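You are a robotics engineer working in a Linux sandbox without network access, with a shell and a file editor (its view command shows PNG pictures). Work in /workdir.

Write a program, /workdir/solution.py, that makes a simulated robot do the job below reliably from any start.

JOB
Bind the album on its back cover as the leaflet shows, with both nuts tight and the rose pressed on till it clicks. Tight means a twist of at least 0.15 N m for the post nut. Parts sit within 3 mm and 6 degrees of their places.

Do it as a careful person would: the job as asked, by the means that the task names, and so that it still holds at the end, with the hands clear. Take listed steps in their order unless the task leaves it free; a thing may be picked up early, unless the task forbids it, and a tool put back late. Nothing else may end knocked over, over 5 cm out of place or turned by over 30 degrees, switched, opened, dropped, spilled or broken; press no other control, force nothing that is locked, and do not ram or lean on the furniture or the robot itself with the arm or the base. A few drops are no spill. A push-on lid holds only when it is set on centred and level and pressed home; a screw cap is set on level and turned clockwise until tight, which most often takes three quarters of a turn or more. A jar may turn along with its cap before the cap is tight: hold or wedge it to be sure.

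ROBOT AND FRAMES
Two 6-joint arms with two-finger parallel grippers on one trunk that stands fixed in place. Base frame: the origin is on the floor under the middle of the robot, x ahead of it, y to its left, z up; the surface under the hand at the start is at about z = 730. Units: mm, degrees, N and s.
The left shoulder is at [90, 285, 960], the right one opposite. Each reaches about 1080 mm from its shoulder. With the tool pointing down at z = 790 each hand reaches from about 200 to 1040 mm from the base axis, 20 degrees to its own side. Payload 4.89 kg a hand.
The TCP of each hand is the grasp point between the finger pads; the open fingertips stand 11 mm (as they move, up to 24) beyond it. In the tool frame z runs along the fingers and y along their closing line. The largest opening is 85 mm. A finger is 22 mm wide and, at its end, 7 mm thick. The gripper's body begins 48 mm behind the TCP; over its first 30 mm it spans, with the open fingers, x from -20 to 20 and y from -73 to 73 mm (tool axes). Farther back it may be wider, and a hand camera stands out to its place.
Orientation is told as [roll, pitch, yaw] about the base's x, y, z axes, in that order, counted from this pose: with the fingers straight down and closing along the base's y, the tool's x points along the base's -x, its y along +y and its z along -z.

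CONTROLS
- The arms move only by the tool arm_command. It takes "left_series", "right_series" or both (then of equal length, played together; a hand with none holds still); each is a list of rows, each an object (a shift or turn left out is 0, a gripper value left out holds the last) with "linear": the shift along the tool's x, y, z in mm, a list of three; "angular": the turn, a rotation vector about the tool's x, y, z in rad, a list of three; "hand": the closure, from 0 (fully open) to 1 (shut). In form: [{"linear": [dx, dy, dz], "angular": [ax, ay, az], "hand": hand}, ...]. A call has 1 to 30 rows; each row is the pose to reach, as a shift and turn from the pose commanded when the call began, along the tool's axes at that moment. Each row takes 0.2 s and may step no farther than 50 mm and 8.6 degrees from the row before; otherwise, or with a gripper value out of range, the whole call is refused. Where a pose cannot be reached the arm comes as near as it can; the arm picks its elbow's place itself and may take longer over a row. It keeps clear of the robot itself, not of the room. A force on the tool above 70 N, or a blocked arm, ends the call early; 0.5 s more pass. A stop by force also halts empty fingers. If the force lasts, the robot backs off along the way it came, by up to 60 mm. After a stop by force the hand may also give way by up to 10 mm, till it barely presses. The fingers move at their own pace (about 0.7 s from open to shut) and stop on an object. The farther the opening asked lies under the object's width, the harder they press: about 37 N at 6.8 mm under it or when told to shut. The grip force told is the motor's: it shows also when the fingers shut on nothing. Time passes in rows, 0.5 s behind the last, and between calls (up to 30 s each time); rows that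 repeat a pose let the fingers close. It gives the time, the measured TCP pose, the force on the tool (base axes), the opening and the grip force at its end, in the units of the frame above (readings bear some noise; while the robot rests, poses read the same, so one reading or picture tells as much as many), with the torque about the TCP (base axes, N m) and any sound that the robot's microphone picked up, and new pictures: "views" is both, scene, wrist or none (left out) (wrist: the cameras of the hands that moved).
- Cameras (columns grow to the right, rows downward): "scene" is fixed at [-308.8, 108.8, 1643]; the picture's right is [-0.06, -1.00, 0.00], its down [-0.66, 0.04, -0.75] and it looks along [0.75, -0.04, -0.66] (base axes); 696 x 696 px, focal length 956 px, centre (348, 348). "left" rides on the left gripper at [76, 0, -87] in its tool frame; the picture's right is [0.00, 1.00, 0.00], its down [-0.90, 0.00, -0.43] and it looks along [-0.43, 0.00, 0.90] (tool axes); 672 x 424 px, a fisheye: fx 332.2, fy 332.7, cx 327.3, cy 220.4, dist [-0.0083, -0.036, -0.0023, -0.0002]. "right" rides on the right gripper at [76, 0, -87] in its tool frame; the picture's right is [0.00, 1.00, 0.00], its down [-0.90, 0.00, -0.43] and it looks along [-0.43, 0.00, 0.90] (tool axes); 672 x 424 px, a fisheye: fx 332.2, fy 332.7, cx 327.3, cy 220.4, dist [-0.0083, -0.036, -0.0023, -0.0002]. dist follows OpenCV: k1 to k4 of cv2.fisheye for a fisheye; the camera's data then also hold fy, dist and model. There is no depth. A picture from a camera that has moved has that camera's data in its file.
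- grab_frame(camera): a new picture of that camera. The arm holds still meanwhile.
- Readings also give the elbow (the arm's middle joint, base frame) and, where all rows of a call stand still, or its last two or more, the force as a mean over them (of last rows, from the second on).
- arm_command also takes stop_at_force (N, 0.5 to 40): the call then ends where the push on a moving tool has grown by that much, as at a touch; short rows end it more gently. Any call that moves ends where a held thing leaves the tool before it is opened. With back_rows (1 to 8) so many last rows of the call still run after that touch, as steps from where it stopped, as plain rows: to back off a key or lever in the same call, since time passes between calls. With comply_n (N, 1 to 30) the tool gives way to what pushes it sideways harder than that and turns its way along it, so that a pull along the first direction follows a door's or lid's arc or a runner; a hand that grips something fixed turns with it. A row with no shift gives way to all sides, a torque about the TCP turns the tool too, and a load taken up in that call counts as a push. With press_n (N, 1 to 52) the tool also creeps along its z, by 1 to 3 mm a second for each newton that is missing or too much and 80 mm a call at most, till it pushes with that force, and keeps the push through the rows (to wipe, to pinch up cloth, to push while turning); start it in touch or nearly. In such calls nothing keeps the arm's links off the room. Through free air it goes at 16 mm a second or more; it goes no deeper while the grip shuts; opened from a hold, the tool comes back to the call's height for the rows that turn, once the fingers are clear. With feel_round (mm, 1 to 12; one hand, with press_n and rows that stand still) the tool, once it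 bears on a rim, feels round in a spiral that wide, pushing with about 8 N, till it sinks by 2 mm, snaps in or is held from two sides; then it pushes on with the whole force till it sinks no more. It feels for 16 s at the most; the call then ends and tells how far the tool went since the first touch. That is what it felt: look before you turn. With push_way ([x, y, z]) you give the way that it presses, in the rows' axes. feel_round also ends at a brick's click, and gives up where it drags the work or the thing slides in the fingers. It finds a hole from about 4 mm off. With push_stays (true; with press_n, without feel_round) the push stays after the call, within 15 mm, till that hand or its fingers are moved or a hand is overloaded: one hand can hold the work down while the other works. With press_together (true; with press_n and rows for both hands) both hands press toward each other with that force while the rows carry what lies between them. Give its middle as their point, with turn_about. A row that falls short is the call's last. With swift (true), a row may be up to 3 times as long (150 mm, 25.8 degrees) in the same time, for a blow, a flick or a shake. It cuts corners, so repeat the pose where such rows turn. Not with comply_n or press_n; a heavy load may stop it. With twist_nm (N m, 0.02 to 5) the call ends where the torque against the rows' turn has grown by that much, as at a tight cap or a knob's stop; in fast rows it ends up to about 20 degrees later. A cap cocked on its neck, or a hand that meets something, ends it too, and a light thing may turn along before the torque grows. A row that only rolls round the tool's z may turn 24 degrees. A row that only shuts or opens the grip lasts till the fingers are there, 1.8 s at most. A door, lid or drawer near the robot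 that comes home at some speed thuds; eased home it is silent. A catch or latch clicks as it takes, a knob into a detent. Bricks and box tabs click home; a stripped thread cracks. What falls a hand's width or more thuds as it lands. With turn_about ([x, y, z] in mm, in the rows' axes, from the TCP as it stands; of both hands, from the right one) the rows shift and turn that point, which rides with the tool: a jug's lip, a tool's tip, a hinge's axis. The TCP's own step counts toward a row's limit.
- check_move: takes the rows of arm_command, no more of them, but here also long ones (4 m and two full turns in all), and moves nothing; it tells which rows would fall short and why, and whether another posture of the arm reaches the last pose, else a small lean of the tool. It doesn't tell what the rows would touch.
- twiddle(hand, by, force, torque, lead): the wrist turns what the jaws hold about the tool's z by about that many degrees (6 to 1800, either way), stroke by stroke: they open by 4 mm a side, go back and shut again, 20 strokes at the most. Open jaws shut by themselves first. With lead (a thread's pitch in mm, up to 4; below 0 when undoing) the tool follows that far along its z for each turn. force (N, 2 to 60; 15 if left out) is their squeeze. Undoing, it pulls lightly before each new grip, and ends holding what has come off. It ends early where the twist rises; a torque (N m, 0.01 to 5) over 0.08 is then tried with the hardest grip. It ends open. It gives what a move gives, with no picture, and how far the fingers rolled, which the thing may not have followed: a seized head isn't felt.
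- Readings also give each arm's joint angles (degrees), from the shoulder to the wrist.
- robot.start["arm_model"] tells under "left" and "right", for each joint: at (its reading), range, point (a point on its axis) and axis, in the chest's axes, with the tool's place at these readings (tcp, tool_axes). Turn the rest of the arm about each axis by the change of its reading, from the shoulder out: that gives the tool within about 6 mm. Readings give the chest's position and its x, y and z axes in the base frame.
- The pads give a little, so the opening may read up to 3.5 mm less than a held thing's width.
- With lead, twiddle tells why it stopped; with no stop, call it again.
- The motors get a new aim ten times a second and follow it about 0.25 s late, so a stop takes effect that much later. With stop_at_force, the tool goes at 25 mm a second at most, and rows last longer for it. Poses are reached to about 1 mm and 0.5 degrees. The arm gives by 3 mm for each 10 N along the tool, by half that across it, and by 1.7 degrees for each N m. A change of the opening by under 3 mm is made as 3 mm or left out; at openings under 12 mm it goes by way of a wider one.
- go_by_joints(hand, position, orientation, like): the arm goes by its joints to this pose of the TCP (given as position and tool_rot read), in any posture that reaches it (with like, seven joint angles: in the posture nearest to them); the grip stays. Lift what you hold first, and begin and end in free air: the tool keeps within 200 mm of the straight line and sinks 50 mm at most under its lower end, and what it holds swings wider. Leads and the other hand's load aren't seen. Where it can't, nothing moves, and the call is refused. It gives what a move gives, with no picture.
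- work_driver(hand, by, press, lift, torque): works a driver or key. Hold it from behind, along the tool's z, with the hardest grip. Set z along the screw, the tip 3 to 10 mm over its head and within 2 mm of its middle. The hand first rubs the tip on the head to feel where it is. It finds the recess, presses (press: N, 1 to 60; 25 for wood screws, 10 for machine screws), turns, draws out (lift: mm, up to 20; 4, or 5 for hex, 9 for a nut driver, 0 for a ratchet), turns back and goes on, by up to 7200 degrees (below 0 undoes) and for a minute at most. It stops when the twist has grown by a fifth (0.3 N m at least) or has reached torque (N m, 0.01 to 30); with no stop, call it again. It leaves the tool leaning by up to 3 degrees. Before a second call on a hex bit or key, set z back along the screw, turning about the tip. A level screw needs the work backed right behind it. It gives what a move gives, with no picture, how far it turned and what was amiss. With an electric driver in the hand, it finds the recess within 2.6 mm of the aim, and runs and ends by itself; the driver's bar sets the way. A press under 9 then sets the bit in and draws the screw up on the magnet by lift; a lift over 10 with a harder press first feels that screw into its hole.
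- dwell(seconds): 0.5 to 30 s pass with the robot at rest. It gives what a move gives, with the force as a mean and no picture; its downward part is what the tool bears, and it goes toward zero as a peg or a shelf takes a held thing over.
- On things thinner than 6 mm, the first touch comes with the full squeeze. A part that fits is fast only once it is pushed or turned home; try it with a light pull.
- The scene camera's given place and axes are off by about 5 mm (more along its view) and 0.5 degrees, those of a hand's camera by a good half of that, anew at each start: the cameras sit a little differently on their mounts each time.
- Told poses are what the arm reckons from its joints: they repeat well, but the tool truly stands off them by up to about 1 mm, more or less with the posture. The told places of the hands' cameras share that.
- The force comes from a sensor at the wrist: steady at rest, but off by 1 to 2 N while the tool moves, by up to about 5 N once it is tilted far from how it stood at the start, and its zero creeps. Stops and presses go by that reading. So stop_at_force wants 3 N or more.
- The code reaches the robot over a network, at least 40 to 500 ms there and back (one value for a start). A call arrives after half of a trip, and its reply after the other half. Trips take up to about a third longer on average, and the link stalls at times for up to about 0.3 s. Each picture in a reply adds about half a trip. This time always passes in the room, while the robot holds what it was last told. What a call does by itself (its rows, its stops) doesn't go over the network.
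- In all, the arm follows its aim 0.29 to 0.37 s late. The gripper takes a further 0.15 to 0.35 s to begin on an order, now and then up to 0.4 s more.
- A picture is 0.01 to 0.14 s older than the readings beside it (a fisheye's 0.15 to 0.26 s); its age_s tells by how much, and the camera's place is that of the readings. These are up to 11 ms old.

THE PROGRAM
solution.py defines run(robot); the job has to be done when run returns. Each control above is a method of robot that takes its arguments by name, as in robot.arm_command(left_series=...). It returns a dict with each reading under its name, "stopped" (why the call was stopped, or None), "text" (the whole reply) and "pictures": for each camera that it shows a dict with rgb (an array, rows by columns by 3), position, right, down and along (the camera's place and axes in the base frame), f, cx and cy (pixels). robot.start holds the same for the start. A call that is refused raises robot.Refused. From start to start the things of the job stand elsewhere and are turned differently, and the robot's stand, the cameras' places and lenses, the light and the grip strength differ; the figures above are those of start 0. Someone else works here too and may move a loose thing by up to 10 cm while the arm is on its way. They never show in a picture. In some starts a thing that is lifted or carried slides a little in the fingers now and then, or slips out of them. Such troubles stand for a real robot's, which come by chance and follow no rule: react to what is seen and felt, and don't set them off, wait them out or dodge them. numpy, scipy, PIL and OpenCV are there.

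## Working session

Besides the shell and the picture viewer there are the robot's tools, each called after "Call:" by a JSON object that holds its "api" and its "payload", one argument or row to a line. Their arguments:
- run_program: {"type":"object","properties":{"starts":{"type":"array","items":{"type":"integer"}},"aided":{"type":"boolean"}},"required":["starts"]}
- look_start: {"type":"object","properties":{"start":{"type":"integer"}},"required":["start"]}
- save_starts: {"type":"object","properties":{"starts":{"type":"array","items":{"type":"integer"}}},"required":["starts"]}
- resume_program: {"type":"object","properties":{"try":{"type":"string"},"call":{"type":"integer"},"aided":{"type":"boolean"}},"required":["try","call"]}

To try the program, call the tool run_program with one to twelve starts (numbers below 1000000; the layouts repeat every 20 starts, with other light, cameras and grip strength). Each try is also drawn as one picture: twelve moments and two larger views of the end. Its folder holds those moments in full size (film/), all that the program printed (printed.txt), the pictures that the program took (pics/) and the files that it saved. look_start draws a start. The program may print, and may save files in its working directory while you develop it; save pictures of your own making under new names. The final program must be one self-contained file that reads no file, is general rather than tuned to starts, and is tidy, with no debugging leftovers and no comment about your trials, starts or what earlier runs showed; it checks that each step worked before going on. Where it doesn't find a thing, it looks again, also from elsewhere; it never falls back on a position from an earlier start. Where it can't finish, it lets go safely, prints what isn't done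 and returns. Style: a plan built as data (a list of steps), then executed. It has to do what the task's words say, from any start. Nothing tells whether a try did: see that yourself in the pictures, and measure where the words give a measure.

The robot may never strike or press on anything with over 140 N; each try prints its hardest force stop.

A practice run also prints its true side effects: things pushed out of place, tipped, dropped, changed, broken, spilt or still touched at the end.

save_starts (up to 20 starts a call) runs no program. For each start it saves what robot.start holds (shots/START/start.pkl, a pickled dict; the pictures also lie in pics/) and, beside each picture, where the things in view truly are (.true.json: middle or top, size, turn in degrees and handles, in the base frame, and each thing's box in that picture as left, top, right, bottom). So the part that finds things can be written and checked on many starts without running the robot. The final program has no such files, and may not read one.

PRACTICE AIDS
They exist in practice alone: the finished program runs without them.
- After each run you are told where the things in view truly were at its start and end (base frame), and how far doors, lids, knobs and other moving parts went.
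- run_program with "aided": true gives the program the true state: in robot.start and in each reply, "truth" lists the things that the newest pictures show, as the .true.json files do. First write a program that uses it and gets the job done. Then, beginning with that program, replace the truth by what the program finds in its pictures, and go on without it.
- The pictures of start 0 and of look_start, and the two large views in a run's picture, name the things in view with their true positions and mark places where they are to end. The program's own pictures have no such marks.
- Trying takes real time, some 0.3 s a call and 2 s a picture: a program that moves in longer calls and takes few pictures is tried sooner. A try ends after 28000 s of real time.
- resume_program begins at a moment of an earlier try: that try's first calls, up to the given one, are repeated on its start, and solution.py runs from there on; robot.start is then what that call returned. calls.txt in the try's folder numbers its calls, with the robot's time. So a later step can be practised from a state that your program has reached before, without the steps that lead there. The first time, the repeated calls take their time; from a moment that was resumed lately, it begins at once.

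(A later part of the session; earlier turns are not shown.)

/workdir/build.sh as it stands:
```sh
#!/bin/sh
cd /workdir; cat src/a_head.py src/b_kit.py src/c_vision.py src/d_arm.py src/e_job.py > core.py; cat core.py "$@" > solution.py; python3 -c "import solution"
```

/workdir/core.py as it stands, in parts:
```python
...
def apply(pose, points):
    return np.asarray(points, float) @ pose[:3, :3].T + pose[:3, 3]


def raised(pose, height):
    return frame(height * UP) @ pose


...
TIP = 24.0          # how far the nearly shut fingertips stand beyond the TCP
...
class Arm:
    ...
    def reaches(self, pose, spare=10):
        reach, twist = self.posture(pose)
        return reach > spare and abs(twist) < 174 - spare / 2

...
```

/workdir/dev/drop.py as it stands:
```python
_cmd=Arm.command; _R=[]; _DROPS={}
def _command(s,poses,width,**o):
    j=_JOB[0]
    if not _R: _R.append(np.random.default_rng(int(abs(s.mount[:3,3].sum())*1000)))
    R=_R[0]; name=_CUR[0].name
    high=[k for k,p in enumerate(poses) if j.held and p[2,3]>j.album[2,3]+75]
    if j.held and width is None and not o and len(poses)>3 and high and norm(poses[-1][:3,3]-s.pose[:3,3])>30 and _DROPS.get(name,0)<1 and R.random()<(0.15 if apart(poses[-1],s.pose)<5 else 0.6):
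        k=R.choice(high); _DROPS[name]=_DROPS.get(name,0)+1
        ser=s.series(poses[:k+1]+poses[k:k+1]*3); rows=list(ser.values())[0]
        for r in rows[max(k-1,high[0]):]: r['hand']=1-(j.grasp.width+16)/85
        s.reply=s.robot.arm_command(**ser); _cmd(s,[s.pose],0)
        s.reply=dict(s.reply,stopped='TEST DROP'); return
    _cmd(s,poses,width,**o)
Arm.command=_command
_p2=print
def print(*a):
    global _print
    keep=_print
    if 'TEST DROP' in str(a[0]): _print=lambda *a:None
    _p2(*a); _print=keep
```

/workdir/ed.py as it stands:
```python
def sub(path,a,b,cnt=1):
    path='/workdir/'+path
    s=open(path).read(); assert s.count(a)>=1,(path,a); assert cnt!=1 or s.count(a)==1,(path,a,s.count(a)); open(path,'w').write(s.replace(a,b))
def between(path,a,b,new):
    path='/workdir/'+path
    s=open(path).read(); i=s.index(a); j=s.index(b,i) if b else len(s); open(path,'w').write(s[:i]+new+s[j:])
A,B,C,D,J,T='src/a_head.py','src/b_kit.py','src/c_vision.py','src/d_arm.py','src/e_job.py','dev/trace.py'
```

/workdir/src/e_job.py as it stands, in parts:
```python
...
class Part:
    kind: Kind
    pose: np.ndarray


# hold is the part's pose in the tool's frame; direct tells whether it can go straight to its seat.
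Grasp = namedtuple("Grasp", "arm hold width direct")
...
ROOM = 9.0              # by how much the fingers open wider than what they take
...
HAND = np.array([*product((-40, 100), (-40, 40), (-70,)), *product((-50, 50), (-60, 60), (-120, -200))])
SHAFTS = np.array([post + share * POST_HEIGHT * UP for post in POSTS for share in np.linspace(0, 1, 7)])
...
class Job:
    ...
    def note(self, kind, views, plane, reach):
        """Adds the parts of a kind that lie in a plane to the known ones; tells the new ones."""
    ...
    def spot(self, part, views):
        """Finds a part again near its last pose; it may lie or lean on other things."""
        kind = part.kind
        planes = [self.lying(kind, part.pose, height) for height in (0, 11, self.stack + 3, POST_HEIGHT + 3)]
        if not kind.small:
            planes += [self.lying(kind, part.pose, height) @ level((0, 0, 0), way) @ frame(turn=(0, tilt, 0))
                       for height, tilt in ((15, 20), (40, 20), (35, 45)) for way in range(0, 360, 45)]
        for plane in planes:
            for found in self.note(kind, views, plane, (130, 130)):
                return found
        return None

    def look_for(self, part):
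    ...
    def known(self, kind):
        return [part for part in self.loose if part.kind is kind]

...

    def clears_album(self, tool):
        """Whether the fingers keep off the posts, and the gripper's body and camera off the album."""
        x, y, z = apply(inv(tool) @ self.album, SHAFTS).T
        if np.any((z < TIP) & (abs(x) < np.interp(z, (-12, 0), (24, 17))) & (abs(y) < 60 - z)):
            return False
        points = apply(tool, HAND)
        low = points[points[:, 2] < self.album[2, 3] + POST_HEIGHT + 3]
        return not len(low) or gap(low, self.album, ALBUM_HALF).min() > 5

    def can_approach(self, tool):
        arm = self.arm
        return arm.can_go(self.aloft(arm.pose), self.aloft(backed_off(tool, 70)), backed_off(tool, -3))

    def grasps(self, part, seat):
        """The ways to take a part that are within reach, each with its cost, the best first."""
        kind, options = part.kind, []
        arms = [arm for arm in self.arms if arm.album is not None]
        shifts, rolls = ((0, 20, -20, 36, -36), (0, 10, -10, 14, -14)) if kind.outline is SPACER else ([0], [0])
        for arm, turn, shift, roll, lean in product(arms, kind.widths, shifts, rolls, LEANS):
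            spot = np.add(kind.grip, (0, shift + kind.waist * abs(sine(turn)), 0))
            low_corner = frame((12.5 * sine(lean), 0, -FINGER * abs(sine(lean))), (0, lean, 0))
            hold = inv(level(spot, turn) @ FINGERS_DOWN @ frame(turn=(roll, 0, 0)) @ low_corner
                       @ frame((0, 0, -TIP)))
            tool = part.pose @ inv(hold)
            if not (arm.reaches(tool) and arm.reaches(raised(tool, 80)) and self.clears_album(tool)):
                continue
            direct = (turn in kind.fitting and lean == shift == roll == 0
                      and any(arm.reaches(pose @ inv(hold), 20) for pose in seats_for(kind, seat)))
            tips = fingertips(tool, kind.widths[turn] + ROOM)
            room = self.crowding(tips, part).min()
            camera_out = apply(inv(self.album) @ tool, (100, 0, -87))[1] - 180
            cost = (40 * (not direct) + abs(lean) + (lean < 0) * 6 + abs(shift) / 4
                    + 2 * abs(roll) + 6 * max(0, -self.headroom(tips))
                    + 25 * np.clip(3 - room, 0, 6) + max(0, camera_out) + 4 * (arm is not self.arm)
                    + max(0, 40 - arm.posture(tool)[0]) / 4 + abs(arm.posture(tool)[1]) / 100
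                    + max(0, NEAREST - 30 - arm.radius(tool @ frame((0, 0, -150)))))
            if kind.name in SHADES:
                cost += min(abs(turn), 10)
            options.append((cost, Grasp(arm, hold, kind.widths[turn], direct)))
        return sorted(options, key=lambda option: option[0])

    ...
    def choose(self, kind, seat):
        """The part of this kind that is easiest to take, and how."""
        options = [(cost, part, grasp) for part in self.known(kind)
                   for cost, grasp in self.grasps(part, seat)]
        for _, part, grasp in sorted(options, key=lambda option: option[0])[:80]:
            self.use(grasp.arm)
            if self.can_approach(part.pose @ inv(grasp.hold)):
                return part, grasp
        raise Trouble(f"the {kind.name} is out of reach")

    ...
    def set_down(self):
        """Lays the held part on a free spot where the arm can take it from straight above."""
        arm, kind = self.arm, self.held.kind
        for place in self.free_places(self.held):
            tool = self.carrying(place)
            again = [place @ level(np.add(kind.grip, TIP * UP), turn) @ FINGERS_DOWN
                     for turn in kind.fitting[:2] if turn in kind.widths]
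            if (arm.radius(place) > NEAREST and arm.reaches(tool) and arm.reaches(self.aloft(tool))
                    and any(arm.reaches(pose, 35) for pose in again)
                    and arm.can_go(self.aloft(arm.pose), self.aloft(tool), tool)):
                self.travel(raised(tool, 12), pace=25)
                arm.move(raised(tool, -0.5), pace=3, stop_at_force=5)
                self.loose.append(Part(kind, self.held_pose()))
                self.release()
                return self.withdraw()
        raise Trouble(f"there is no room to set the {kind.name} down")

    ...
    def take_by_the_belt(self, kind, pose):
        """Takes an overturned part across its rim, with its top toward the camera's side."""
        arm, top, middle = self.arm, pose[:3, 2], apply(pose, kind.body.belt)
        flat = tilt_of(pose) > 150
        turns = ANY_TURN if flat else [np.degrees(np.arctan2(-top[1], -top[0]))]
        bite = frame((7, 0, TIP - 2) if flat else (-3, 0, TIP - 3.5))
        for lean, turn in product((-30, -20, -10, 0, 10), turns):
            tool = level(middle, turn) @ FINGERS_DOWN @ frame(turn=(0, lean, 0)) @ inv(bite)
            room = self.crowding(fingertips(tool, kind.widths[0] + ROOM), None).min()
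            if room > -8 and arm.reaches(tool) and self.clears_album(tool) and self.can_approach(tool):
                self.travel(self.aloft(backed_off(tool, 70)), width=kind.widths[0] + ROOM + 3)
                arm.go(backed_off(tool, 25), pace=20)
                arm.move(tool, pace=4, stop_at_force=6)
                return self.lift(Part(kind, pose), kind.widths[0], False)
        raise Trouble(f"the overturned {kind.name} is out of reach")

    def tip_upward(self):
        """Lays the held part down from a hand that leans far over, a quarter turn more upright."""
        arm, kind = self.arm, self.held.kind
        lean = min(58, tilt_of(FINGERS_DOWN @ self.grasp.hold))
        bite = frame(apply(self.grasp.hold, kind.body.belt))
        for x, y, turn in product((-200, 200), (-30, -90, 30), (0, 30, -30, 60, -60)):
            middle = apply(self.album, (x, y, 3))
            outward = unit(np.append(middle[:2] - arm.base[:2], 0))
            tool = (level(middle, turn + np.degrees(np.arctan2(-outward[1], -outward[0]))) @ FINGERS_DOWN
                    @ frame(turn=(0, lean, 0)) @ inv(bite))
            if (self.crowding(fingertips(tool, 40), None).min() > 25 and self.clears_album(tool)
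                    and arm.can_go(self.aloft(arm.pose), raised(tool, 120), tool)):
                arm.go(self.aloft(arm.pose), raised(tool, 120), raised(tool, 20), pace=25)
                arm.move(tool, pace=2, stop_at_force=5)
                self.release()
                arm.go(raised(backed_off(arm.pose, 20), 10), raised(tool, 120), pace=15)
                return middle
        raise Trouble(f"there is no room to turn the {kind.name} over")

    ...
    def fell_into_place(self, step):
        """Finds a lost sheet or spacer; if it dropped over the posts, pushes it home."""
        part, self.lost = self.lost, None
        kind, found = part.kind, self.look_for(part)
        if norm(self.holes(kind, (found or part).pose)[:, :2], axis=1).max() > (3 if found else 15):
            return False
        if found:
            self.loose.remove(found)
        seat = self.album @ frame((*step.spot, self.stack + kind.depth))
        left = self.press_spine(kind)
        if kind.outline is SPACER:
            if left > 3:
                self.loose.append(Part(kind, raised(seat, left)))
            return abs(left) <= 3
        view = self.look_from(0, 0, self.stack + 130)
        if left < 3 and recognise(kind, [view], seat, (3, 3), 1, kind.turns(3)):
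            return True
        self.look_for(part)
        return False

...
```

View /workdir/v/a.png

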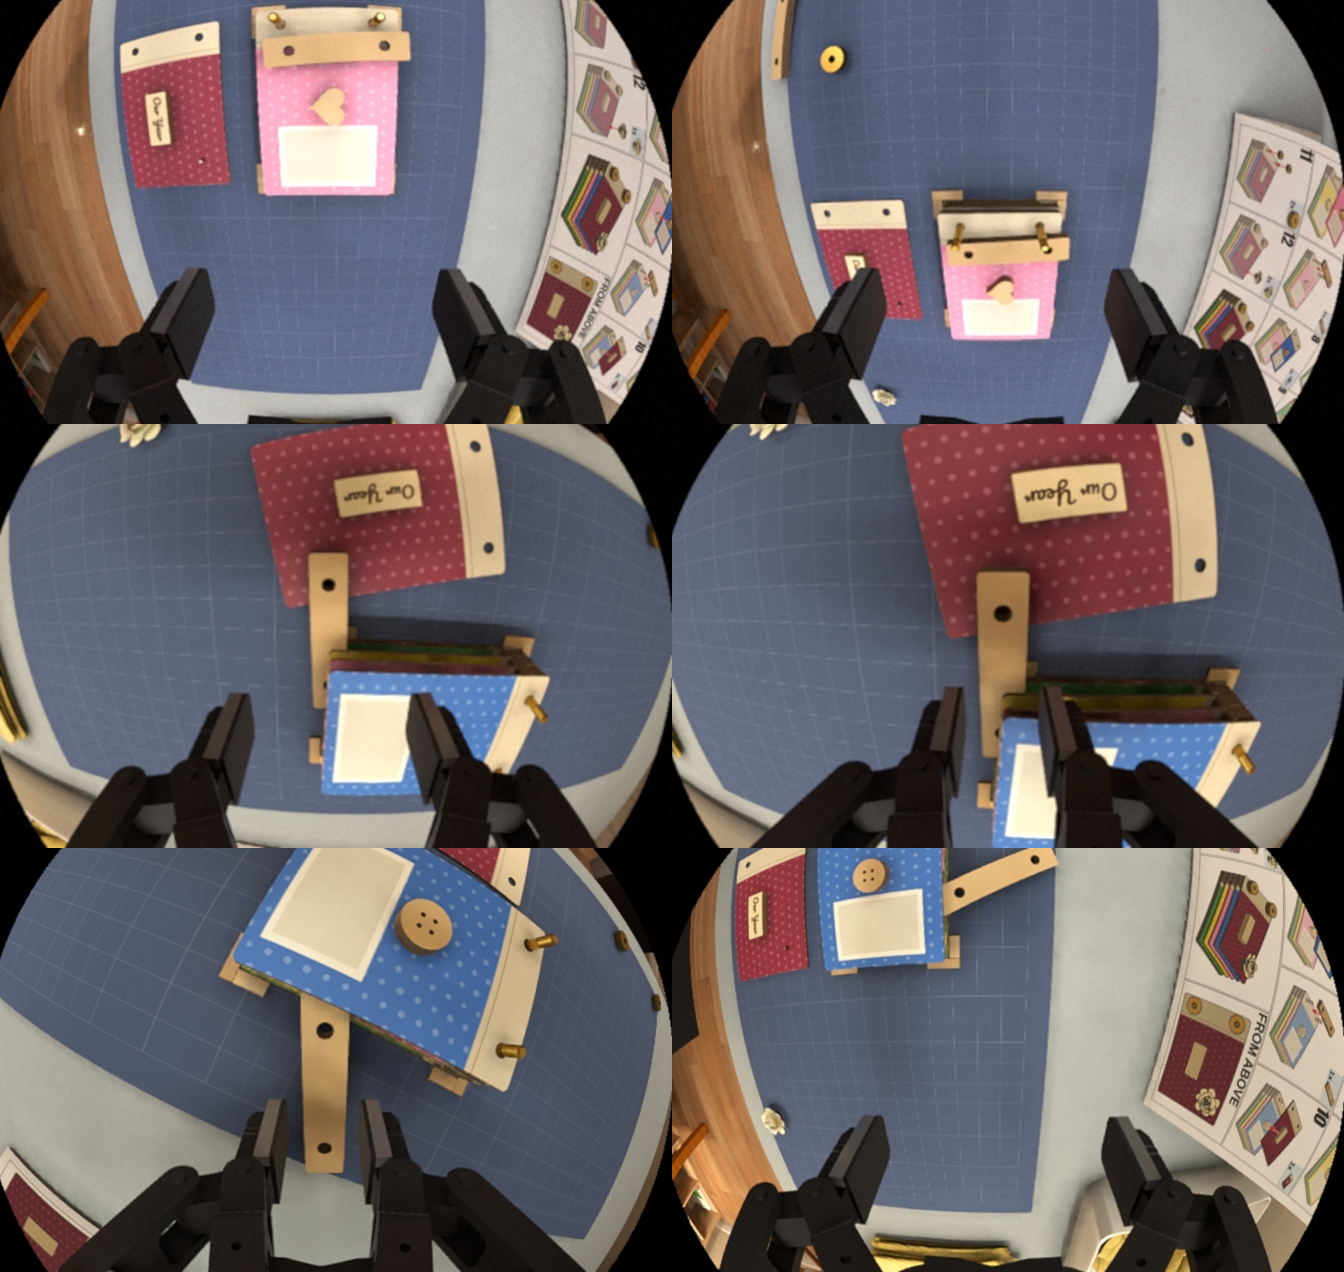

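```bash
cd /workdir && cat > /tmp/e.py <<'EOF'
from ed import *
between(J,'    def clears_album(','        points = apply(tool, HAND)','''    def clears_album(self, tool, width):
        """Whether fingers that take this width keep off the posts, and the hand off the album."""
        x, y, z = apply(inv(tool) @ self.album, SHAFTS).T
        beside = abs(y) - (width + ROOM) / 2 > np.interp(z, (-50, -20, TIP), (54, 29, 13))
        if not np.all(beside | (z > TIP) | (abs(x) > np.interp(z, (-16, -8), (24, 17)))):
            return False
''')
sub(J,'''            if not (arm.reaches(tool) and arm.reaches(raised(tool, 80)) and self.clears_album(tool)):
''','''            if not (arm.reaches(tool) and arm.reaches(raised(tool, 80))
                    and self.clears_album(tool, kind.widths[turn])):
''')
sub(J,'''            if room > -8 and arm.reaches(tool) and self.clears_album(tool) and self.can_approach(tool):
''','''            if (room > -8 and arm.reaches(tool) and self.clears_album(tool, kind.widths[0])
                    and self.can_approach(tool)):
''')
sub(J,'''> 25 and self.clears_album(tool)
''','''> 25 and self.clears_album(tool, 40)
''')
sub(J,'''any(arm.reaches(pose, 35) for pose in again)''','''any(arm.reaches(pose, 35) and self.clears_album(pose, 50) for pose in again)''')
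sub(J,'(0, 20, -20, 36, -36)','(0, 12, -12, 24, -24, 36, -36)')
sub(J,'''    pose: np.ndarray

''','''    pose: np.ndarray
    strayed: bool = False   # it has fallen or been moved, and may lie in the way

''')
sub(J,'''            for found in self.note(kind, views, plane, (130, 130)):
                return found
''','''            for found in self.note(kind, views, plane, (130, 130)):
                found.strayed = True
                return found
''')
sub(J,'''        """The part of this kind that is easiest to take, and how."""
        options = [(cost, part, grasp) for part in self.known(kind)
                   for cost, grasp in self.grasps(part, seat)]
''','''        """The part of this kind to take next, one that has strayed or else the easiest, and how."""
        parts = [part for part in self.known(kind) if part.strayed] or self.known(kind)
        options = [(cost, part, grasp) for part in parts for cost, grasp in self.grasps(part, seat)]
''')
sub(J,'''self.loose.append(Part(kind, raised(seat, left)))''','''self.loose.append(Part(kind, raised(seat, left), strayed=True))''')
EOF
./py /tmp/e.py; ./build.sh dev/trace.py dev/drop.py; grep -h -A1 "TEST DROP" runs/029_start*/trace.txt | grep LOOKFOR | cut -c1-130
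```

```text
[101] LOOKFOR spacer (-106.93 39.38 82.36|0.3 0.0 153.0) -> (-114.62 43.73 3.94|-0.4 1.0 149.6)
[143] LOOKFOR yellow page (137.84 -33.09 73.67|0.2 0.2 -2.6) -> (164.90 -43.57 4.75|-0.7 4.7 0.4)
[185] LOOKFOR spacer (-112.58 -53.46 81.99|0.3 0.1 178.1) -> (-137.92 -77.17 3.98|-0.3 0.4 177.3)
[233] LOOKFOR pink page (225.41 50.78 53.36|0.2 0.1 -72.8) -> (231.96 62.56 -1.81|0.1 -0.2 -71.0)
[305] LOOKFOR blue page (-246.89 -57.70 73.33|-0.0 0.2 -3.0) -> (-274.56 -64.76 -2.57|-0.0 0.1 -3.0)
[355] LOOKFOR spacer (-114.77 44.02 82.92|0.6 -0.9 150.0) -> (-111.84 47.96 4.00|0.0 0.7 152.0)
[71] LOOKFOR spacer (-79.82 12.52 83.55|-0.3 -0.1 1.1) -> (-97.33 21.31 4.03|0.1 -1.5 3.1)
[115] LOOKFOR yellow page (223.40 -73.59 74.46|0.1 -0.2 63.2) -> (236.85 -79.00 -2.59|-0.6 -0.6 68.2)
[157] LOOKFOR spacer (-112.85 -92.50 83.02|-0.3 -0.1 8.3) -> (-117.87 -98.15 3.81|0.0 -1.1 8.4)
[202] LOOKFOR pink page (16.64 5.48 73.96|-0.4 -0.1 14.0) -> (29.85 6.34 22.69|3.9 8.7 23.3)
[244] LOOKFOR spacer (79.72 124.60 82.36|0.1 -0.2 84.3) -> (80.26 124.63 3.75|-0.2 -1.5 84.5)
[286] LOOKFOR blue page (-82.71 -19.70 74.29|-0.1 -0.2 -2.0) -> (-117.83 -27.42 29.40|-0.5 -28.1 -3.8)
[331] LOOKFOR spacer (-119.92 20.33 82.52|-0.2 -0.1 2.9) -> (-98.64 26.40 3.93|0.0 -1.0 2.6)
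[46] LOOKFOR green page (-159.04 63.17 73.59|-0.4 -0.0 37.3) -> (-207.60 83.37 4.02|-3.5 -2.6 46.8)
[87] LOOKFOR spacer (-149.96 124.94 83.24|-0.7 1.7 -1.2) -> (-145.89 124.77 3.79|-0.3 0.7 177.3)
[240] LOOKFOR spacer (-20.02 42.37 82.42|-0.0 0.2 19.4) -> (2.63 72.75 23.32|-21.5 12.6 29.6)
[283] LOOKFOR blue page (-219.54 -51.56 73.34|0.1 0.1 -2.5) -> (-240.44 -55.50 -1.79|-0.2 -0.0 -2.1)
[65] LOOKFOR green page (-27.00 9.20 74.09|-0.0 0.2 7.0) -> (-63.82 3.33 37.49|48.2 -2.8 20.0)
[182] LOOKFOR spacer (82.39 -46.42 81.62|0.6 -0.1 124.1) -> (103.05 -53.19 6.05|2.2 -2.7 116.0)
[230] LOOKFOR pink page (289.22 86.42 73.90|0.0 -0.7 143.0) -> (284.54 85.94 -1.74|0.0 -0.6 141.5)
[289] LOOKFOR spacer (-150.30 -89.80 82.56|0.0 0.1 176.9) -> (-151.02 -90.73 4.47|-0.2 0.2 177.1)
[334] LOOKFOR blue page (-0.71 -0.14 68.62|-0.1 -0.1 0.0) -> (-8.14 -1.98 47.87|1.3 17.0 4.7)
[378] LOOKFOR spacer (91.70 126.42 82.73|-0.0 -0.1 34.6) -> (92.85 123.66 5.28|0.4 -0.3 36.1)
[442] LOOKFOR front cover (0.00 -51.95 74.03|0.6 0.4 0.8) -> (-0.90 -88.44 23.30|30.2 0.4 0.6)
[518] LOOKFOR nut (-57.67 -30.35 84.30|-0.1 -0.1 0.4) -> (-108.84 -45.16 7.64|-0.1 0.2 0.0)
[156] LOOKFOR spacer (73.00 -80.52 82.31|0.6 -1.8 98.1) -> (84.14 -88.44 5.10|2.6 1.2 91.3)
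[200] LOOKFOR pink page (269.50 19.60 74.71|-0.2 -0.3 1.6) -> (274.06 46.02 -1.47|0.2 0.2 4.1)
[258] LOOKFOR spacer (-57.23 -0.93 82.24|-0.1 0.1 0.0) -> (-38.20 7.02 33.22|0.1 -1.7 3.9)
[65] LOOKFOR green page (-54.52 12.61 72.67|-0.1 0.1 0.4) -> (-106.98 24.13 32.58|0.1 -31.0 2.2)
[181] LOOKFOR spacer (-309.81 139.35 78.18|0.6 -0.2 89.6) -> (-309.89 139.66 -1.84|-0.3 -1.0 90.4)
[243] LOOKFOR pink page (175.02 -7.43 73.97|0.0 0.2 78.9) -> (192.16 -7.32 -2.91|-0.1 -0.1 88.9)
[317] LOOKFOR blue page (-274.59 -65.68 74.00|0.0 -0.4 -3.0) -> (-274.16 -65.85 -2.64|0.5 -0.0 -2.8)
[362] LOOKFOR spacer (126.02 112.68 80.00|4.9 2.3 156.7) -> (123.73 127.58 4.37|-0.3 1.8 160.5)
[424] LOOKFOR front cover (-0.65 -0.25 70.53|0.2 -0.0 0.1) -> (1.41 -18.69 49.70|1.7 11.8 1.0)
[469] LOOKFOR nut (-142.54 -108.77 84.31|0.1 -0.1 -2.7) -> (-154.89 -128.92 6.93|-0.2 0.1 -0.0)
[530] LOOKFOR nut (-289.11 -156.13 84.50|-0.1 0.1 6.1) -> (-288.91 -156.10 7.37|-0.0 0.4 0.0)
[47] LOOKFOR green page (-266.24 85.48 73.35|-0.0 -0.1 -54.8) -> (-266.13 84.79 -2.40|-0.1 -0.0 -53.2)
[96] LOOKFOR spacer (46.44 -44.26 81.82|-0.4 -0.4 2.8) -> (67.75 -54.44 11.05|-1.1 0.1 3.1)
[140] LOOKFOR yellow page (27.59 -6.75 73.43|0.1 -0.2 -1.0) -> (48.28 -9.53 13.91|-1.1 0.6 -2.9)
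[234] LOOKFOR pink page (233.36 75.52 74.10|0.6 0.1 -65.3) -> (275.94 94.20 -2.53|-0.3 -0.1 -75.2)
[193] LOOKFOR pink page (190.42 3.99 73.89|-0.3 0.2 1.0) -> (213.65 4.69 4.02|2.8 2.5 2.6)
[268] LOOKFOR blue page (-192.71 -45.73 74.19|0.1 0.2 -2.6) -> (-218.75 -53.13 3.80|0.1 -4.6 -2.5)
[358] LOOKFOR spacer (-150.20 -10.91 65.39|0.2 -0.1 162.2) -> (-150.38 -12.55 4.30|-0.0 0.8 161.9)
```

Call:
{"api": "run_program", "payload": {
  "starts": [2,7,8,10,11,14,0,5],
  "aided": true
}}

```text
start 2: the program ran to its end; ended at 586 s after 305 calls; force stops 0; side effects: none; picture: runs/030_start2/film.png
truly, at the start (base frame, mm): green album page middle [587.0, 174.0, 742.0], turned 165.0 degrees; spine spacer middle [707.0, 117.0, 740.0], turned 141.0 degrees; yellow album page middle [877.0, -332.0, 742.0], turned -49.0 degrees; spine spacer middle [891.0, -134.0, 740.0], turned 174.0 degrees; pink album page middle [969.0, -240.0, 742.0], turned -43.0 degrees; spine spacer middle [425.0, -60.0, 740.0], turned -142.0 degrees; blue album page middle [447.0, 81.0, 742.0], turned -43.0 degrees; spine spacer middle [739.0, -268.0, 740.0], turned -164.0 degrees; front cover middle [636.0, -184.0, 742.0], turned -44.0 degrees; post nut middle [382.0, 18.0, 742.0], turned -63.0 degrees; post nut middle [496.0, -48.0, 742.0], turned -152.0 degrees; cover rose middle [771.0, -360.0, 745.0], turned 128.0 degrees; album project board middle [707.0, -113.0, 735.0], turned -45.0 degrees; back cover middle [728.0, -92.0, 767.0], turned -45.0 degrees
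truly, at the end (base frame, mm): green album page middle [729.0, -92.0, 746.0], turned -45.0 degrees; spine spacer middle [689.0, -51.0, 747.0], turned 135.0 degrees; yellow album page middle [729.0, -91.0, 757.0], turned -44.0 degrees; spine spacer middle [718.0, -63.0, 770.0], turned 142.0 degrees; pink album page middle [730.0, -91.0, 768.0], turned -45.0 degrees; spine spacer middle [425.0, -60.0, 740.0], turned -142.0 degrees; blue album page middle [447.0, 81.0, 742.0], turned -43.0 degrees; spine spacer middle [689.0, -51.0, 758.0], turned -45.0 degrees; front cover middle [637.0, -184.0, 742.0], turned -44.0 degrees; post nut middle [382.0, 18.0, 742.0], turned -63.0 degrees; post nut middle [497.0, -48.0, 742.0], turned -152.0 degrees; cover rose middle [772.0, -360.0, 745.0], turned 128.0 degrees; door lever middle [573.0, 801.0, 1021.0], turned to -0.0 degrees (shut 0.0, open 40.0)
truly, parts that move: door lever turns from 0 (shut) to 40 (open) degrees: -0 at the start, -0 to -0 on the way, -0 at the end
[271] put on the third spacer: the fingers met something over the spacer
[279] put on the third spacer: the fingers met something over the spacer
[287] put on the third spacer: the fingers met something over the spacer
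[295] put on the third spacer: the fingers met something over the spacer
[303] put on the third spacer: the fingers met something over the spacer
[303] Not done: put on the third spacer; put on the blue page; put on the fourth spacer; put on the front cover; screw on the first nut; screw on the second nut; pres

start 7: the program ran to its end; ended at 1982 s after 1011 calls; force stops 0; side effects: none; picture: runs/030_start7/film.png
truly, at the start (base frame, mm): green album page middle [596.0, -217.0, 742.0], turned -174.0 degrees; spine spacer middle [550.0, -330.0, 740.0], turned -86.0 degrees; yellow album page middle [435.0, -755.0, 742.0], turned -94.0 degrees; spine spacer middle [610.0, -482.0, 740.0], turned 75.0 degrees; pink album page middle [605.0, -798.0, 742.0], turned -177.0 degrees; spine spacer middle [410.0, -330.0, 740.0], turned -93.0 degrees; blue album page middle [437.0, -175.0, 742.0], turned -96.0 degrees; spine spacer middle [410.0, -630.0, 740.0], turned -84.0 degrees; front cover middle [371.0, -518.0, 742.0], turned -76.0 degrees; post nut middle [332.0, -206.0, 742.0], turned -163.0 degrees; post nut middle [332.0, -261.0, 742.0], turned -126.0 degrees; cover rose middle [313.0, -664.0, 745.0], turned -71.0 degrees; album project board middle [470.0, -480.0, 735.0], turned -90.0 degrees; back cover middle [500.0, -480.0, 767.0], turned -90.0 degrees
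truly, at the end (base frame, mm): green album page middle [492.0, -480.0, 748.0], turned -93.0 degrees; spine spacer middle [496.0, -424.0, 772.0], turned -93.0 degrees; yellow album page middle [493.0, -480.0, 759.0], turned -93.0 degrees; spine spacer middle [495.0, -423.0, 749.0], turned 87.0 degrees; pink album page middle [494.0, -481.0, 771.0], turned -92.0 degrees; spine spacer middle [497.0, -424.0, 784.0], turned -92.0 degrees; blue album page middle [495.0, -481.0, 782.0], turned -92.0 degrees; spine spacer middle [495.0, -424.0, 761.0], turned -92.0 degrees; front cover middle [496.0, -481.0, 794.0], turned -92.0 degrees; post nut middle [528.0, -425.0, 795.0], turned 153.0 degrees; post nut middle [432.0, -484.0, 747.0], turned 132.0 degrees; cover rose middle [315.0, -666.0, 745.0], turned -72.0 degrees; back cover middle [493.0, -481.0, 770.0], turned -93.0 degrees; album project board middle [472.0, -483.0, 735.0], turned -90.0 degrees; album leaflet middle [820.0, -485.0, 863.0], turned -97.0 degrees
solution.py:1412: UserWarning: Gimbal lock detected. Setting third angle to zero since it is not possible to uniquely determine all angles.
  r=f(self,*a,**k); after(self,r,*a); return r
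[700] screw on the second nut: the nut does not go on
[750] screw on the second nut: the nut is not on its post
[850] screw on the second nut: no loose nut is to be seen
[924] screw on the second nut: no loose nut is to be seen
[1009] screw on the second nut: no loose nut is to be seen
[1009] Not done: screw on the second nut; press on the rose

start 8: the program ran to its end; ended at 1390 s after 609 calls; force stops 0; side effects: none; picture: runs/030_start8/film.png
truly, at the start (base frame, mm): green album page middle [580.0, 219.0, 742.0], turned -42.0 degrees; spine spacer middle [705.0, 179.0, 740.0], turned -13.0 degrees; yellow album page middle [877.0, -262.0, 742.0], turned -49.0 degrees; spine spacer middle [870.0, -70.0, 740.0], turned 0.0 degrees; pink album page middle [969.0, -170.0, 742.0], turned -43.0 degrees; spine spacer middle [609.0, 78.0, 740.0], turned 117.0 degrees; blue album page middle [488.0, 127.0, 742.0], turned -48.0 degrees; spine spacer middle [724.0, -192.0, 740.0], turned -44.0 degrees; front cover middle [636.0, -113.0, 742.0], turned -44.0 degrees; post nut middle [446.0, 23.0, 742.0], turned 130.0 degrees; post nut middle [384.0, 97.0, 742.0], turned 137.0 degrees; cover rose middle [805.0, -339.0, 745.0], turned -152.0 degrees; album project board middle [707.0, -42.0, 735.0], turned -45.0 degrees; back cover middle [728.0, -21.0, 767.0], turned -45.0 degrees
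truly, at the end (base frame, mm): green album page middle [729.0, -21.0, 746.0], turned -44.0 degrees; spine spacer middle [688.0, 19.0, 758.0], turned -45.0 degrees; yellow album page middle [729.0, -20.0, 757.0], turned -44.0 degrees; spine spacer middle [688.0, 19.0, 747.0], turned -44.0 degrees; pink album page middle [728.0, -21.0, 768.0], turned -45.0 degrees; spine spacer middle [688.0, 20.0, 781.0], turned 134.0 degrees; blue album page middle [728.0, -21.0, 780.0], turned -46.0 degrees; spine spacer middle [688.0, 19.0, 770.0], turned -45.0 degrees; front cover middle [728.0, -21.0, 792.0], turned -45.0 degrees; post nut middle [666.0, -3.0, 795.0], turned 113.0 degrees; post nut middle [710.0, 41.0, 795.0], turned -59.0 degrees; cover rose middle [779.0, -36.0, 798.0], turned -45.0 degrees
truly, parts that move: door lever turns from 0 (shut) to 40 (open) degrees: -0 at the start, -0 to -0 on the way, -0 at the end
[370] put on the front cover: stopped in row 5 (right hand): the held thing left the tool; the commanded pose is now the measured one
solution.py:1412: UserWarning: Gimbal lock detected. Setting third angle to zero since it is not possible to uniquely determine all angles.
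  r=f(self,*a,**k); after(self,r,*a); return r
[607] The album is bound.

start 10: the program ran to its end; ended at 2085 s after 853 calls; force stops 0; side effects: none; picture: runs/030_start10/film.png
truly, at the start (base frame, mm): green album page middle [540.0, 172.0, 742.0], turned 136.0 degrees; spine spacer middle [661.0, 153.0, 740.0], turned 46.0 degrees; yellow album page middle [877.0, -332.0, 742.0], turned -49.0 degrees; spine spacer middle [897.0, -91.0, 740.0], turned -25.0 degrees; pink album page middle [970.0, -201.0, 742.0], turned -118.0 degrees; spine spacer middle [559.0, -50.0, 740.0], turned -48.0 degrees; blue album page middle [488.0, 57.0, 742.0], turned -48.0 degrees; spine spacer middle [770.0, -223.0, 740.0], turned 143.0 degrees; front cover middle [636.0, -184.0, 742.0], turned -44.0 degrees; post nut middle [425.0, -15.0, 742.0], turned -61.0 degrees; post nut middle [456.0, -39.0, 742.0], turned -45.0 degrees; cover rose middle [825.0, -152.0, 745.0], turned 43.0 degrees; album project board middle [707.0, -113.0, 735.0], turned -45.0 degrees; back cover middle [728.0, -92.0, 767.0], turned -45.0 degrees
truly, at the end (base frame, mm): green album page middle [727.0, -92.0, 746.0], turned -45.0 degrees; spine spacer middle [688.0, -52.0, 758.0], turned 135.0 degrees; yellow album page middle [728.0, -92.0, 757.0], turned -45.0 degrees; spine spacer middle [687.0, -52.0, 781.0], turned -45.0 degrees; pink album page middle [728.0, -92.0, 768.0], turned -45.0 degrees; spine spacer middle [688.0, -52.0, 747.0], turned -45.0 degrees; blue album page middle [728.0, -93.0, 780.0], turned -45.0 degrees; spine spacer middle [687.0, -52.0, 770.0], turned 135.0 degrees; front cover middle [728.0, -92.0, 792.0], turned -45.0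 degrees; post nut middle [709.0, -30.0, 795.0], turned -110.0 degrees; post nut middle [665.0, -73.0, 795.0], turned -87.0 degrees; cover rose middle [779.0, -106.0, 798.0], turned -45.0 degrees
truly, parts that move: door lever turns from 0 (shut) to 40 (open) degrees: -0 at the start, -0 to -0 on the way, -0 at the end
[145] put on the first spacer: the spacer sticks on the posts
[299] put on the pink page: stopped in row 5 (right hand): the held thing left the tool; the commanded pose is now the measured one
[437] put on the third spacer: the spacer sticks on the posts
[497] put on the third spacer: the spacer sticks on the posts
[535] put on the third spacer: the spacer sticks on the posts
[851] The album is bound.

start 11: the program ran to its end; ended at 1367 s after 526 calls; force stops 0; side effects: none; picture: runs/030_start11/film.png
truly, at the start (base frame, mm): green album page middle [580.0, -207.0, 742.0], turned -81.0 degrees; spine spacer middle [550.0, -330.0, 740.0], turned -86.0 degrees; yellow album page middle [389.0, -816.0, 742.0], turned 9.0 degrees; spine spacer middle [624.0, -560.0, 740.0], turned 174.0 degrees; pink album page middle [575.0, -700.0, 742.0], turned 94.0 degrees; spine spacer middle [340.0, -324.0, 740.0], turned 107.0 degrees; blue album page middle [435.0, -205.0, 742.0], turned -93.0 degrees; spine spacer middle [431.0, -596.0, 740.0], turned 71.0 degrees; front cover middle [370.0, -480.0, 742.0], turned -89.0 degrees; post nut middle [322.0, -174.0, 742.0], turned -124.0 degrees; post nut middle [338.0, -235.0, 742.0], turned -156.0 degrees; cover rose middle [524.0, -595.0, 745.0], turned 141.0 degrees; back cover middle [500.0, -480.0, 767.0], turned -90.0 degrees; album project board middle [470.0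, -480.0, 735.0], turned -90.0 degrees; album leaflet middle [806.0, -502.0, 863.0], turned -80.0 degrees
truly, at the end (base frame, mm): green album page middle [501.0, -480.0, 746.0], turned -90.0 degrees; spine spacer middle [501.0, -423.0, 758.0], turned -90.0 degrees; yellow album page middle [500.0, -480.0, 757.0], turned -90.0 degrees; spine spacer middle [501.0, -424.0, 770.0], turned -91.0 degrees; pink album page middle [500.0, -480.0, 769.0], turned -90.0 degrees; spine spacer middle [500.0, -423.0, 781.0], turned 90.0 degrees; blue album page middle [500.0, -480.0, 780.0], turned -91.0 degrees; spine spacer middle [500.0, -424.0, 747.0], turned 90.0 degrees; front cover middle [500.0, -480.0, 792.0], turned -91.0 degrees; post nut middle [470.0, -423.0, 795.0], turned 175.0 degrees; post nut middle [532.0, -423.0, 795.0], turned 167.0 degrees; cover rose middle [525.0, -526.0, 798.0], turned -90.0 degrees; back cover middle [500.0, -480.0, 767.0], turned -90.0 degrees; album project board middle [470.0, -480.0, 735.0], turned -90.0 degrees; album leaflet middle [806.0, -502.0, 863.0], turned -80.0 degrees
[524] The album is bound.

start 14: the program ran to its end; ended at 1234 s after 528 calls; force stops 0; side effects: none; picture: runs/030_start14/film.png
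truly, at the start (base frame, mm): green album page middle [556.0, -166.0, 742.0], turned -32.0 degrees; spine spacer middle [575.0, -279.0, 740.0], turned -92.0 degrees; yellow album page middle [385.0, -705.0, 742.0], turned -94.0 degrees; spine spacer middle [577.0, -484.0, 740.0], turned -30.0 degrees; pink album page middle [546.0, -701.0, 742.0], turned -3.0 degrees; spine spacer middle [360.0, -280.0, 740.0], turned -93.0 degrees; blue album page middle [385.0, -155.0, 742.0], turned -93.0 degrees; spine spacer middle [388.0, -574.0, 740.0], turned -110.0 degrees; front cover middle [320.0, -430.0, 742.0], turned -89.0 degrees; post nut middle [282.0, -218.0, 742.0], turned -17.0 degrees; post nut middle [277.0, -94.0, 742.0], turned 39.0 degrees; cover rose middle [281.0, -659.0, 745.0], turned 134.0 degrees; folded yellow t-shirt middle [455.0, -955.0, 761.0], turned -89.0 degrees
truly, at the end (base frame, mm): green album page middle [451.0, -430.0, 746.0], turned -90.0 degrees; spine spacer middle [451.0, -373.0, 747.0], turned -90.0 degrees; yellow album page middle [450.0, -430.0, 757.0], turned -90.0 degrees; spine spacer middle [450.0, -373.0, 781.0], turned -90.0 degrees; pink album page middle [450.0, -430.0, 768.0], turned -90.0 degrees; spine spacer middle [450.0, -373.0, 758.0], turned -90.0 degrees; blue album page middle [450.0, -430.0, 780.0], turned -90.0 degrees; spine spacer middle [451.0, -373.0, 770.0], turned -90.0 degrees; front cover middle [450.0, -429.0, 792.0], turned -90.0 degrees; post nut middle [419.0, -373.0, 795.0], turned -60.0 degrees; post nut middle [481.0, -373.0, 795.0], turned -32.0 degrees; cover rose middle [476.0, -475.0, 798.0], turned -90.0 degrees; back cover middle [450.0, -430.0, 767.0], turned -90.0 degrees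; album project board middle [420.0, -430.0, 735.0], turned -90.0 degrees; album leaflet middle [799.0, -433.0, 863.0], turned -95.0 degrees
[526] The album is bound.

start 0: the program ran to its end; ended at 1114 s after 558 calls; force stops 0; side effects: none; picture: runs/030_start0/film.png
truly, at the start (base frame, mm): green album page middle [593.0, 335.0, 742.0], turned 79.0 degrees; spine spacer middle [665.0, 146.0, 740.0], turned 36.0 degrees; yellow album page middle [912.0, -226.0, 742.0], turned -49.0 degrees; spine spacer middle [878.0, 4.0, 740.0], turned -139.0 degrees; pink album page middle [1039.0, -155.0, 742.0], turned 137.0 degrees; spine spacer middle [594.0, 57.0, 740.0], turned -48.0 degrees; blue album page middle [523.0, 163.0, 742.0], turned -48.0 degrees; spine spacer middle [806.0, -156.0, 740.0], turned -39.0 degrees; front cover middle [662.0, -79.0, 742.0], turned -24.0 degrees; post nut middle [683.0, 247.0, 742.0], turned 51.0 degrees; post nut middle [404.0, 153.0, 742.0], turned -93.0 degrees; cover rose middle [795.0, -265.0, 745.0], turned 76.0 degrees; album project board middle [742.0, -7.0, 735.0], turned -45.0 degrees; back cover middle [764.0, 14.0, 767.0], turned -45.0 degrees
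truly, at the end (base frame, mm): green album page middle [765.0, 14.0, 746.0], turned -45.0 degrees; spine spacer middle [725.0, 54.0, 769.0], turned 135.0 degrees; yellow album page middle [764.0, 14.0, 757.0], turned -45.0 degrees; spine spacer middle [725.0, 55.0, 781.0], turned -45.0 degrees; pink album page middle [764.0, 14.0, 768.0], turned -45.0 degrees; spine spacer middle [725.0, 55.0, 747.0], turned -45.0 degrees; blue album page middle [765.0, 15.0, 779.0], turned -45.0 degrees; spine spacer middle [725.0, 54.0, 758.0], turned -45.0 degrees; front cover middle [719.0, -34.0, 772.0], turned -40.0 degrees; post nut middle [683.0, 248.0, 742.0], turned 51.0 degrees; post nut middle [404.0, 154.0, 742.0], turned -94.0 degrees; cover rose middle [796.0, -265.0, 745.0], turned 76.0 degrees
[437] put on the front cover: no loose front cover is to be seen
[467] put on the front cover: no loose front cover is to be seen
[497] put on the front cover: no loose front cover is to be seen
[527] put on the front cover: no loose front cover is to be seen
[557] put on the front cover: no loose front cover is to be seen
[557] Not done: put on the front cover; screw on the first nut; screw on the second nut; press on the rose

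start 5: the program ran to its end; ended at 1112 s after 491 calls; force stops 0; side effects: none; picture: runs/030_start5/film.png
truly, at the start (base frame, mm): green album page middle [544.0, -240.0, 742.0], turned 67.0 degrees; spine spacer middle [474.0, -362.0, 740.0], turned 78.0 degrees; yellow album page middle [385.0, -805.0, 742.0], turned -94.0 degrees; spine spacer middle [486.0, -635.0, 740.0], turned 78.0 degrees; pink album page middle [537.0, -831.0, 742.0], turned 50.0 degrees; spine spacer middle [253.0, -217.0, 738.0], turned -179.0 degrees; blue album page middle [385.0, -255.0, 742.0], turned -93.0 degrees; spine spacer middle [342.0, -645.0, 740.0], turned 104.0 degrees; front cover middle [320.0, -530.0, 742.0], turned -89.0 degrees; post nut middle [295.0, -240.0, 742.0], turned -90.0 degrees; post nut middle [295.0, -300.0, 742.0], turned -90.0 degrees; cover rose middle [497.0, -715.0, 745.0], turned -53.0 degrees; folded yellow t-shirt middle [455.0, -1055.0, 761.0], turned -89.0 degrees; folded yellow t-shirt middle [465.0, -1051.0, 740.0], turned -91.0 degrees; door lever middle [972.0, 211.0, 1021.0], turned to -0.0 degrees (shut 0.0, open 40.0)
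truly, at the end (base frame, mm): green album page middle [451.0, -530.0, 746.0], turned -90.0 degrees; spine spacer middle [450.0, -473.0, 758.0], turned 91.0 degrees; yellow album page middle [450.0, -529.0, 757.0], turned -90.0 degrees; spine spacer middle [450.0, -473.0, 747.0], turned 90.0 degrees; pink album page middle [452.0, -529.0, 769.0], turned -89.0 degrees; spine spacer middle [252.0, -217.0, 738.0], turned -180.0 degrees; blue album page middle [385.0, -255.0, 742.0], turned -93.0 degrees; spine spacer middle [378.0, -583.0, 759.0], turned 99.0 degrees; front cover middle [320.0, -530.0, 742.0], turned -89.0 degrees; post nut middle [295.0, -240.0, 742.0], turned -90.0 degrees; post nut middle [295.0, -300.0, 742.0], turned -90.0 degrees; cover rose middle [497.0, -715.0, 745.0], turned -53.0 degrees; back cover middle [450.0, -529.0, 767.0], turned -90.0 degrees; album project board middle [420.0, -530.0, 735.0], turned -90.0 degrees; album leaflet middle [748.0, -529.0, 863.0], turned -85.0 degrees
truly, parts that move: door lever turns from 0 (shut) to 40 (open) degrees: -0 at the start, -0 to -0 on the way, -0 at the end
[285] put on the third spacer: the spacer could not be taken
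[336] put on the third spacer: the spacer could not be taken
[387] put on the third spacer: the spacer could not be taken
[438] put on the third spacer: the spacer could not be taken
[489] put on the third spacer: the spacer could not be taken
[489] Not done: put on the third spacer; put on the blue page; put on the fourth spacer; put on the front cover; screw on the first nut; screw on the second nut; pres
```

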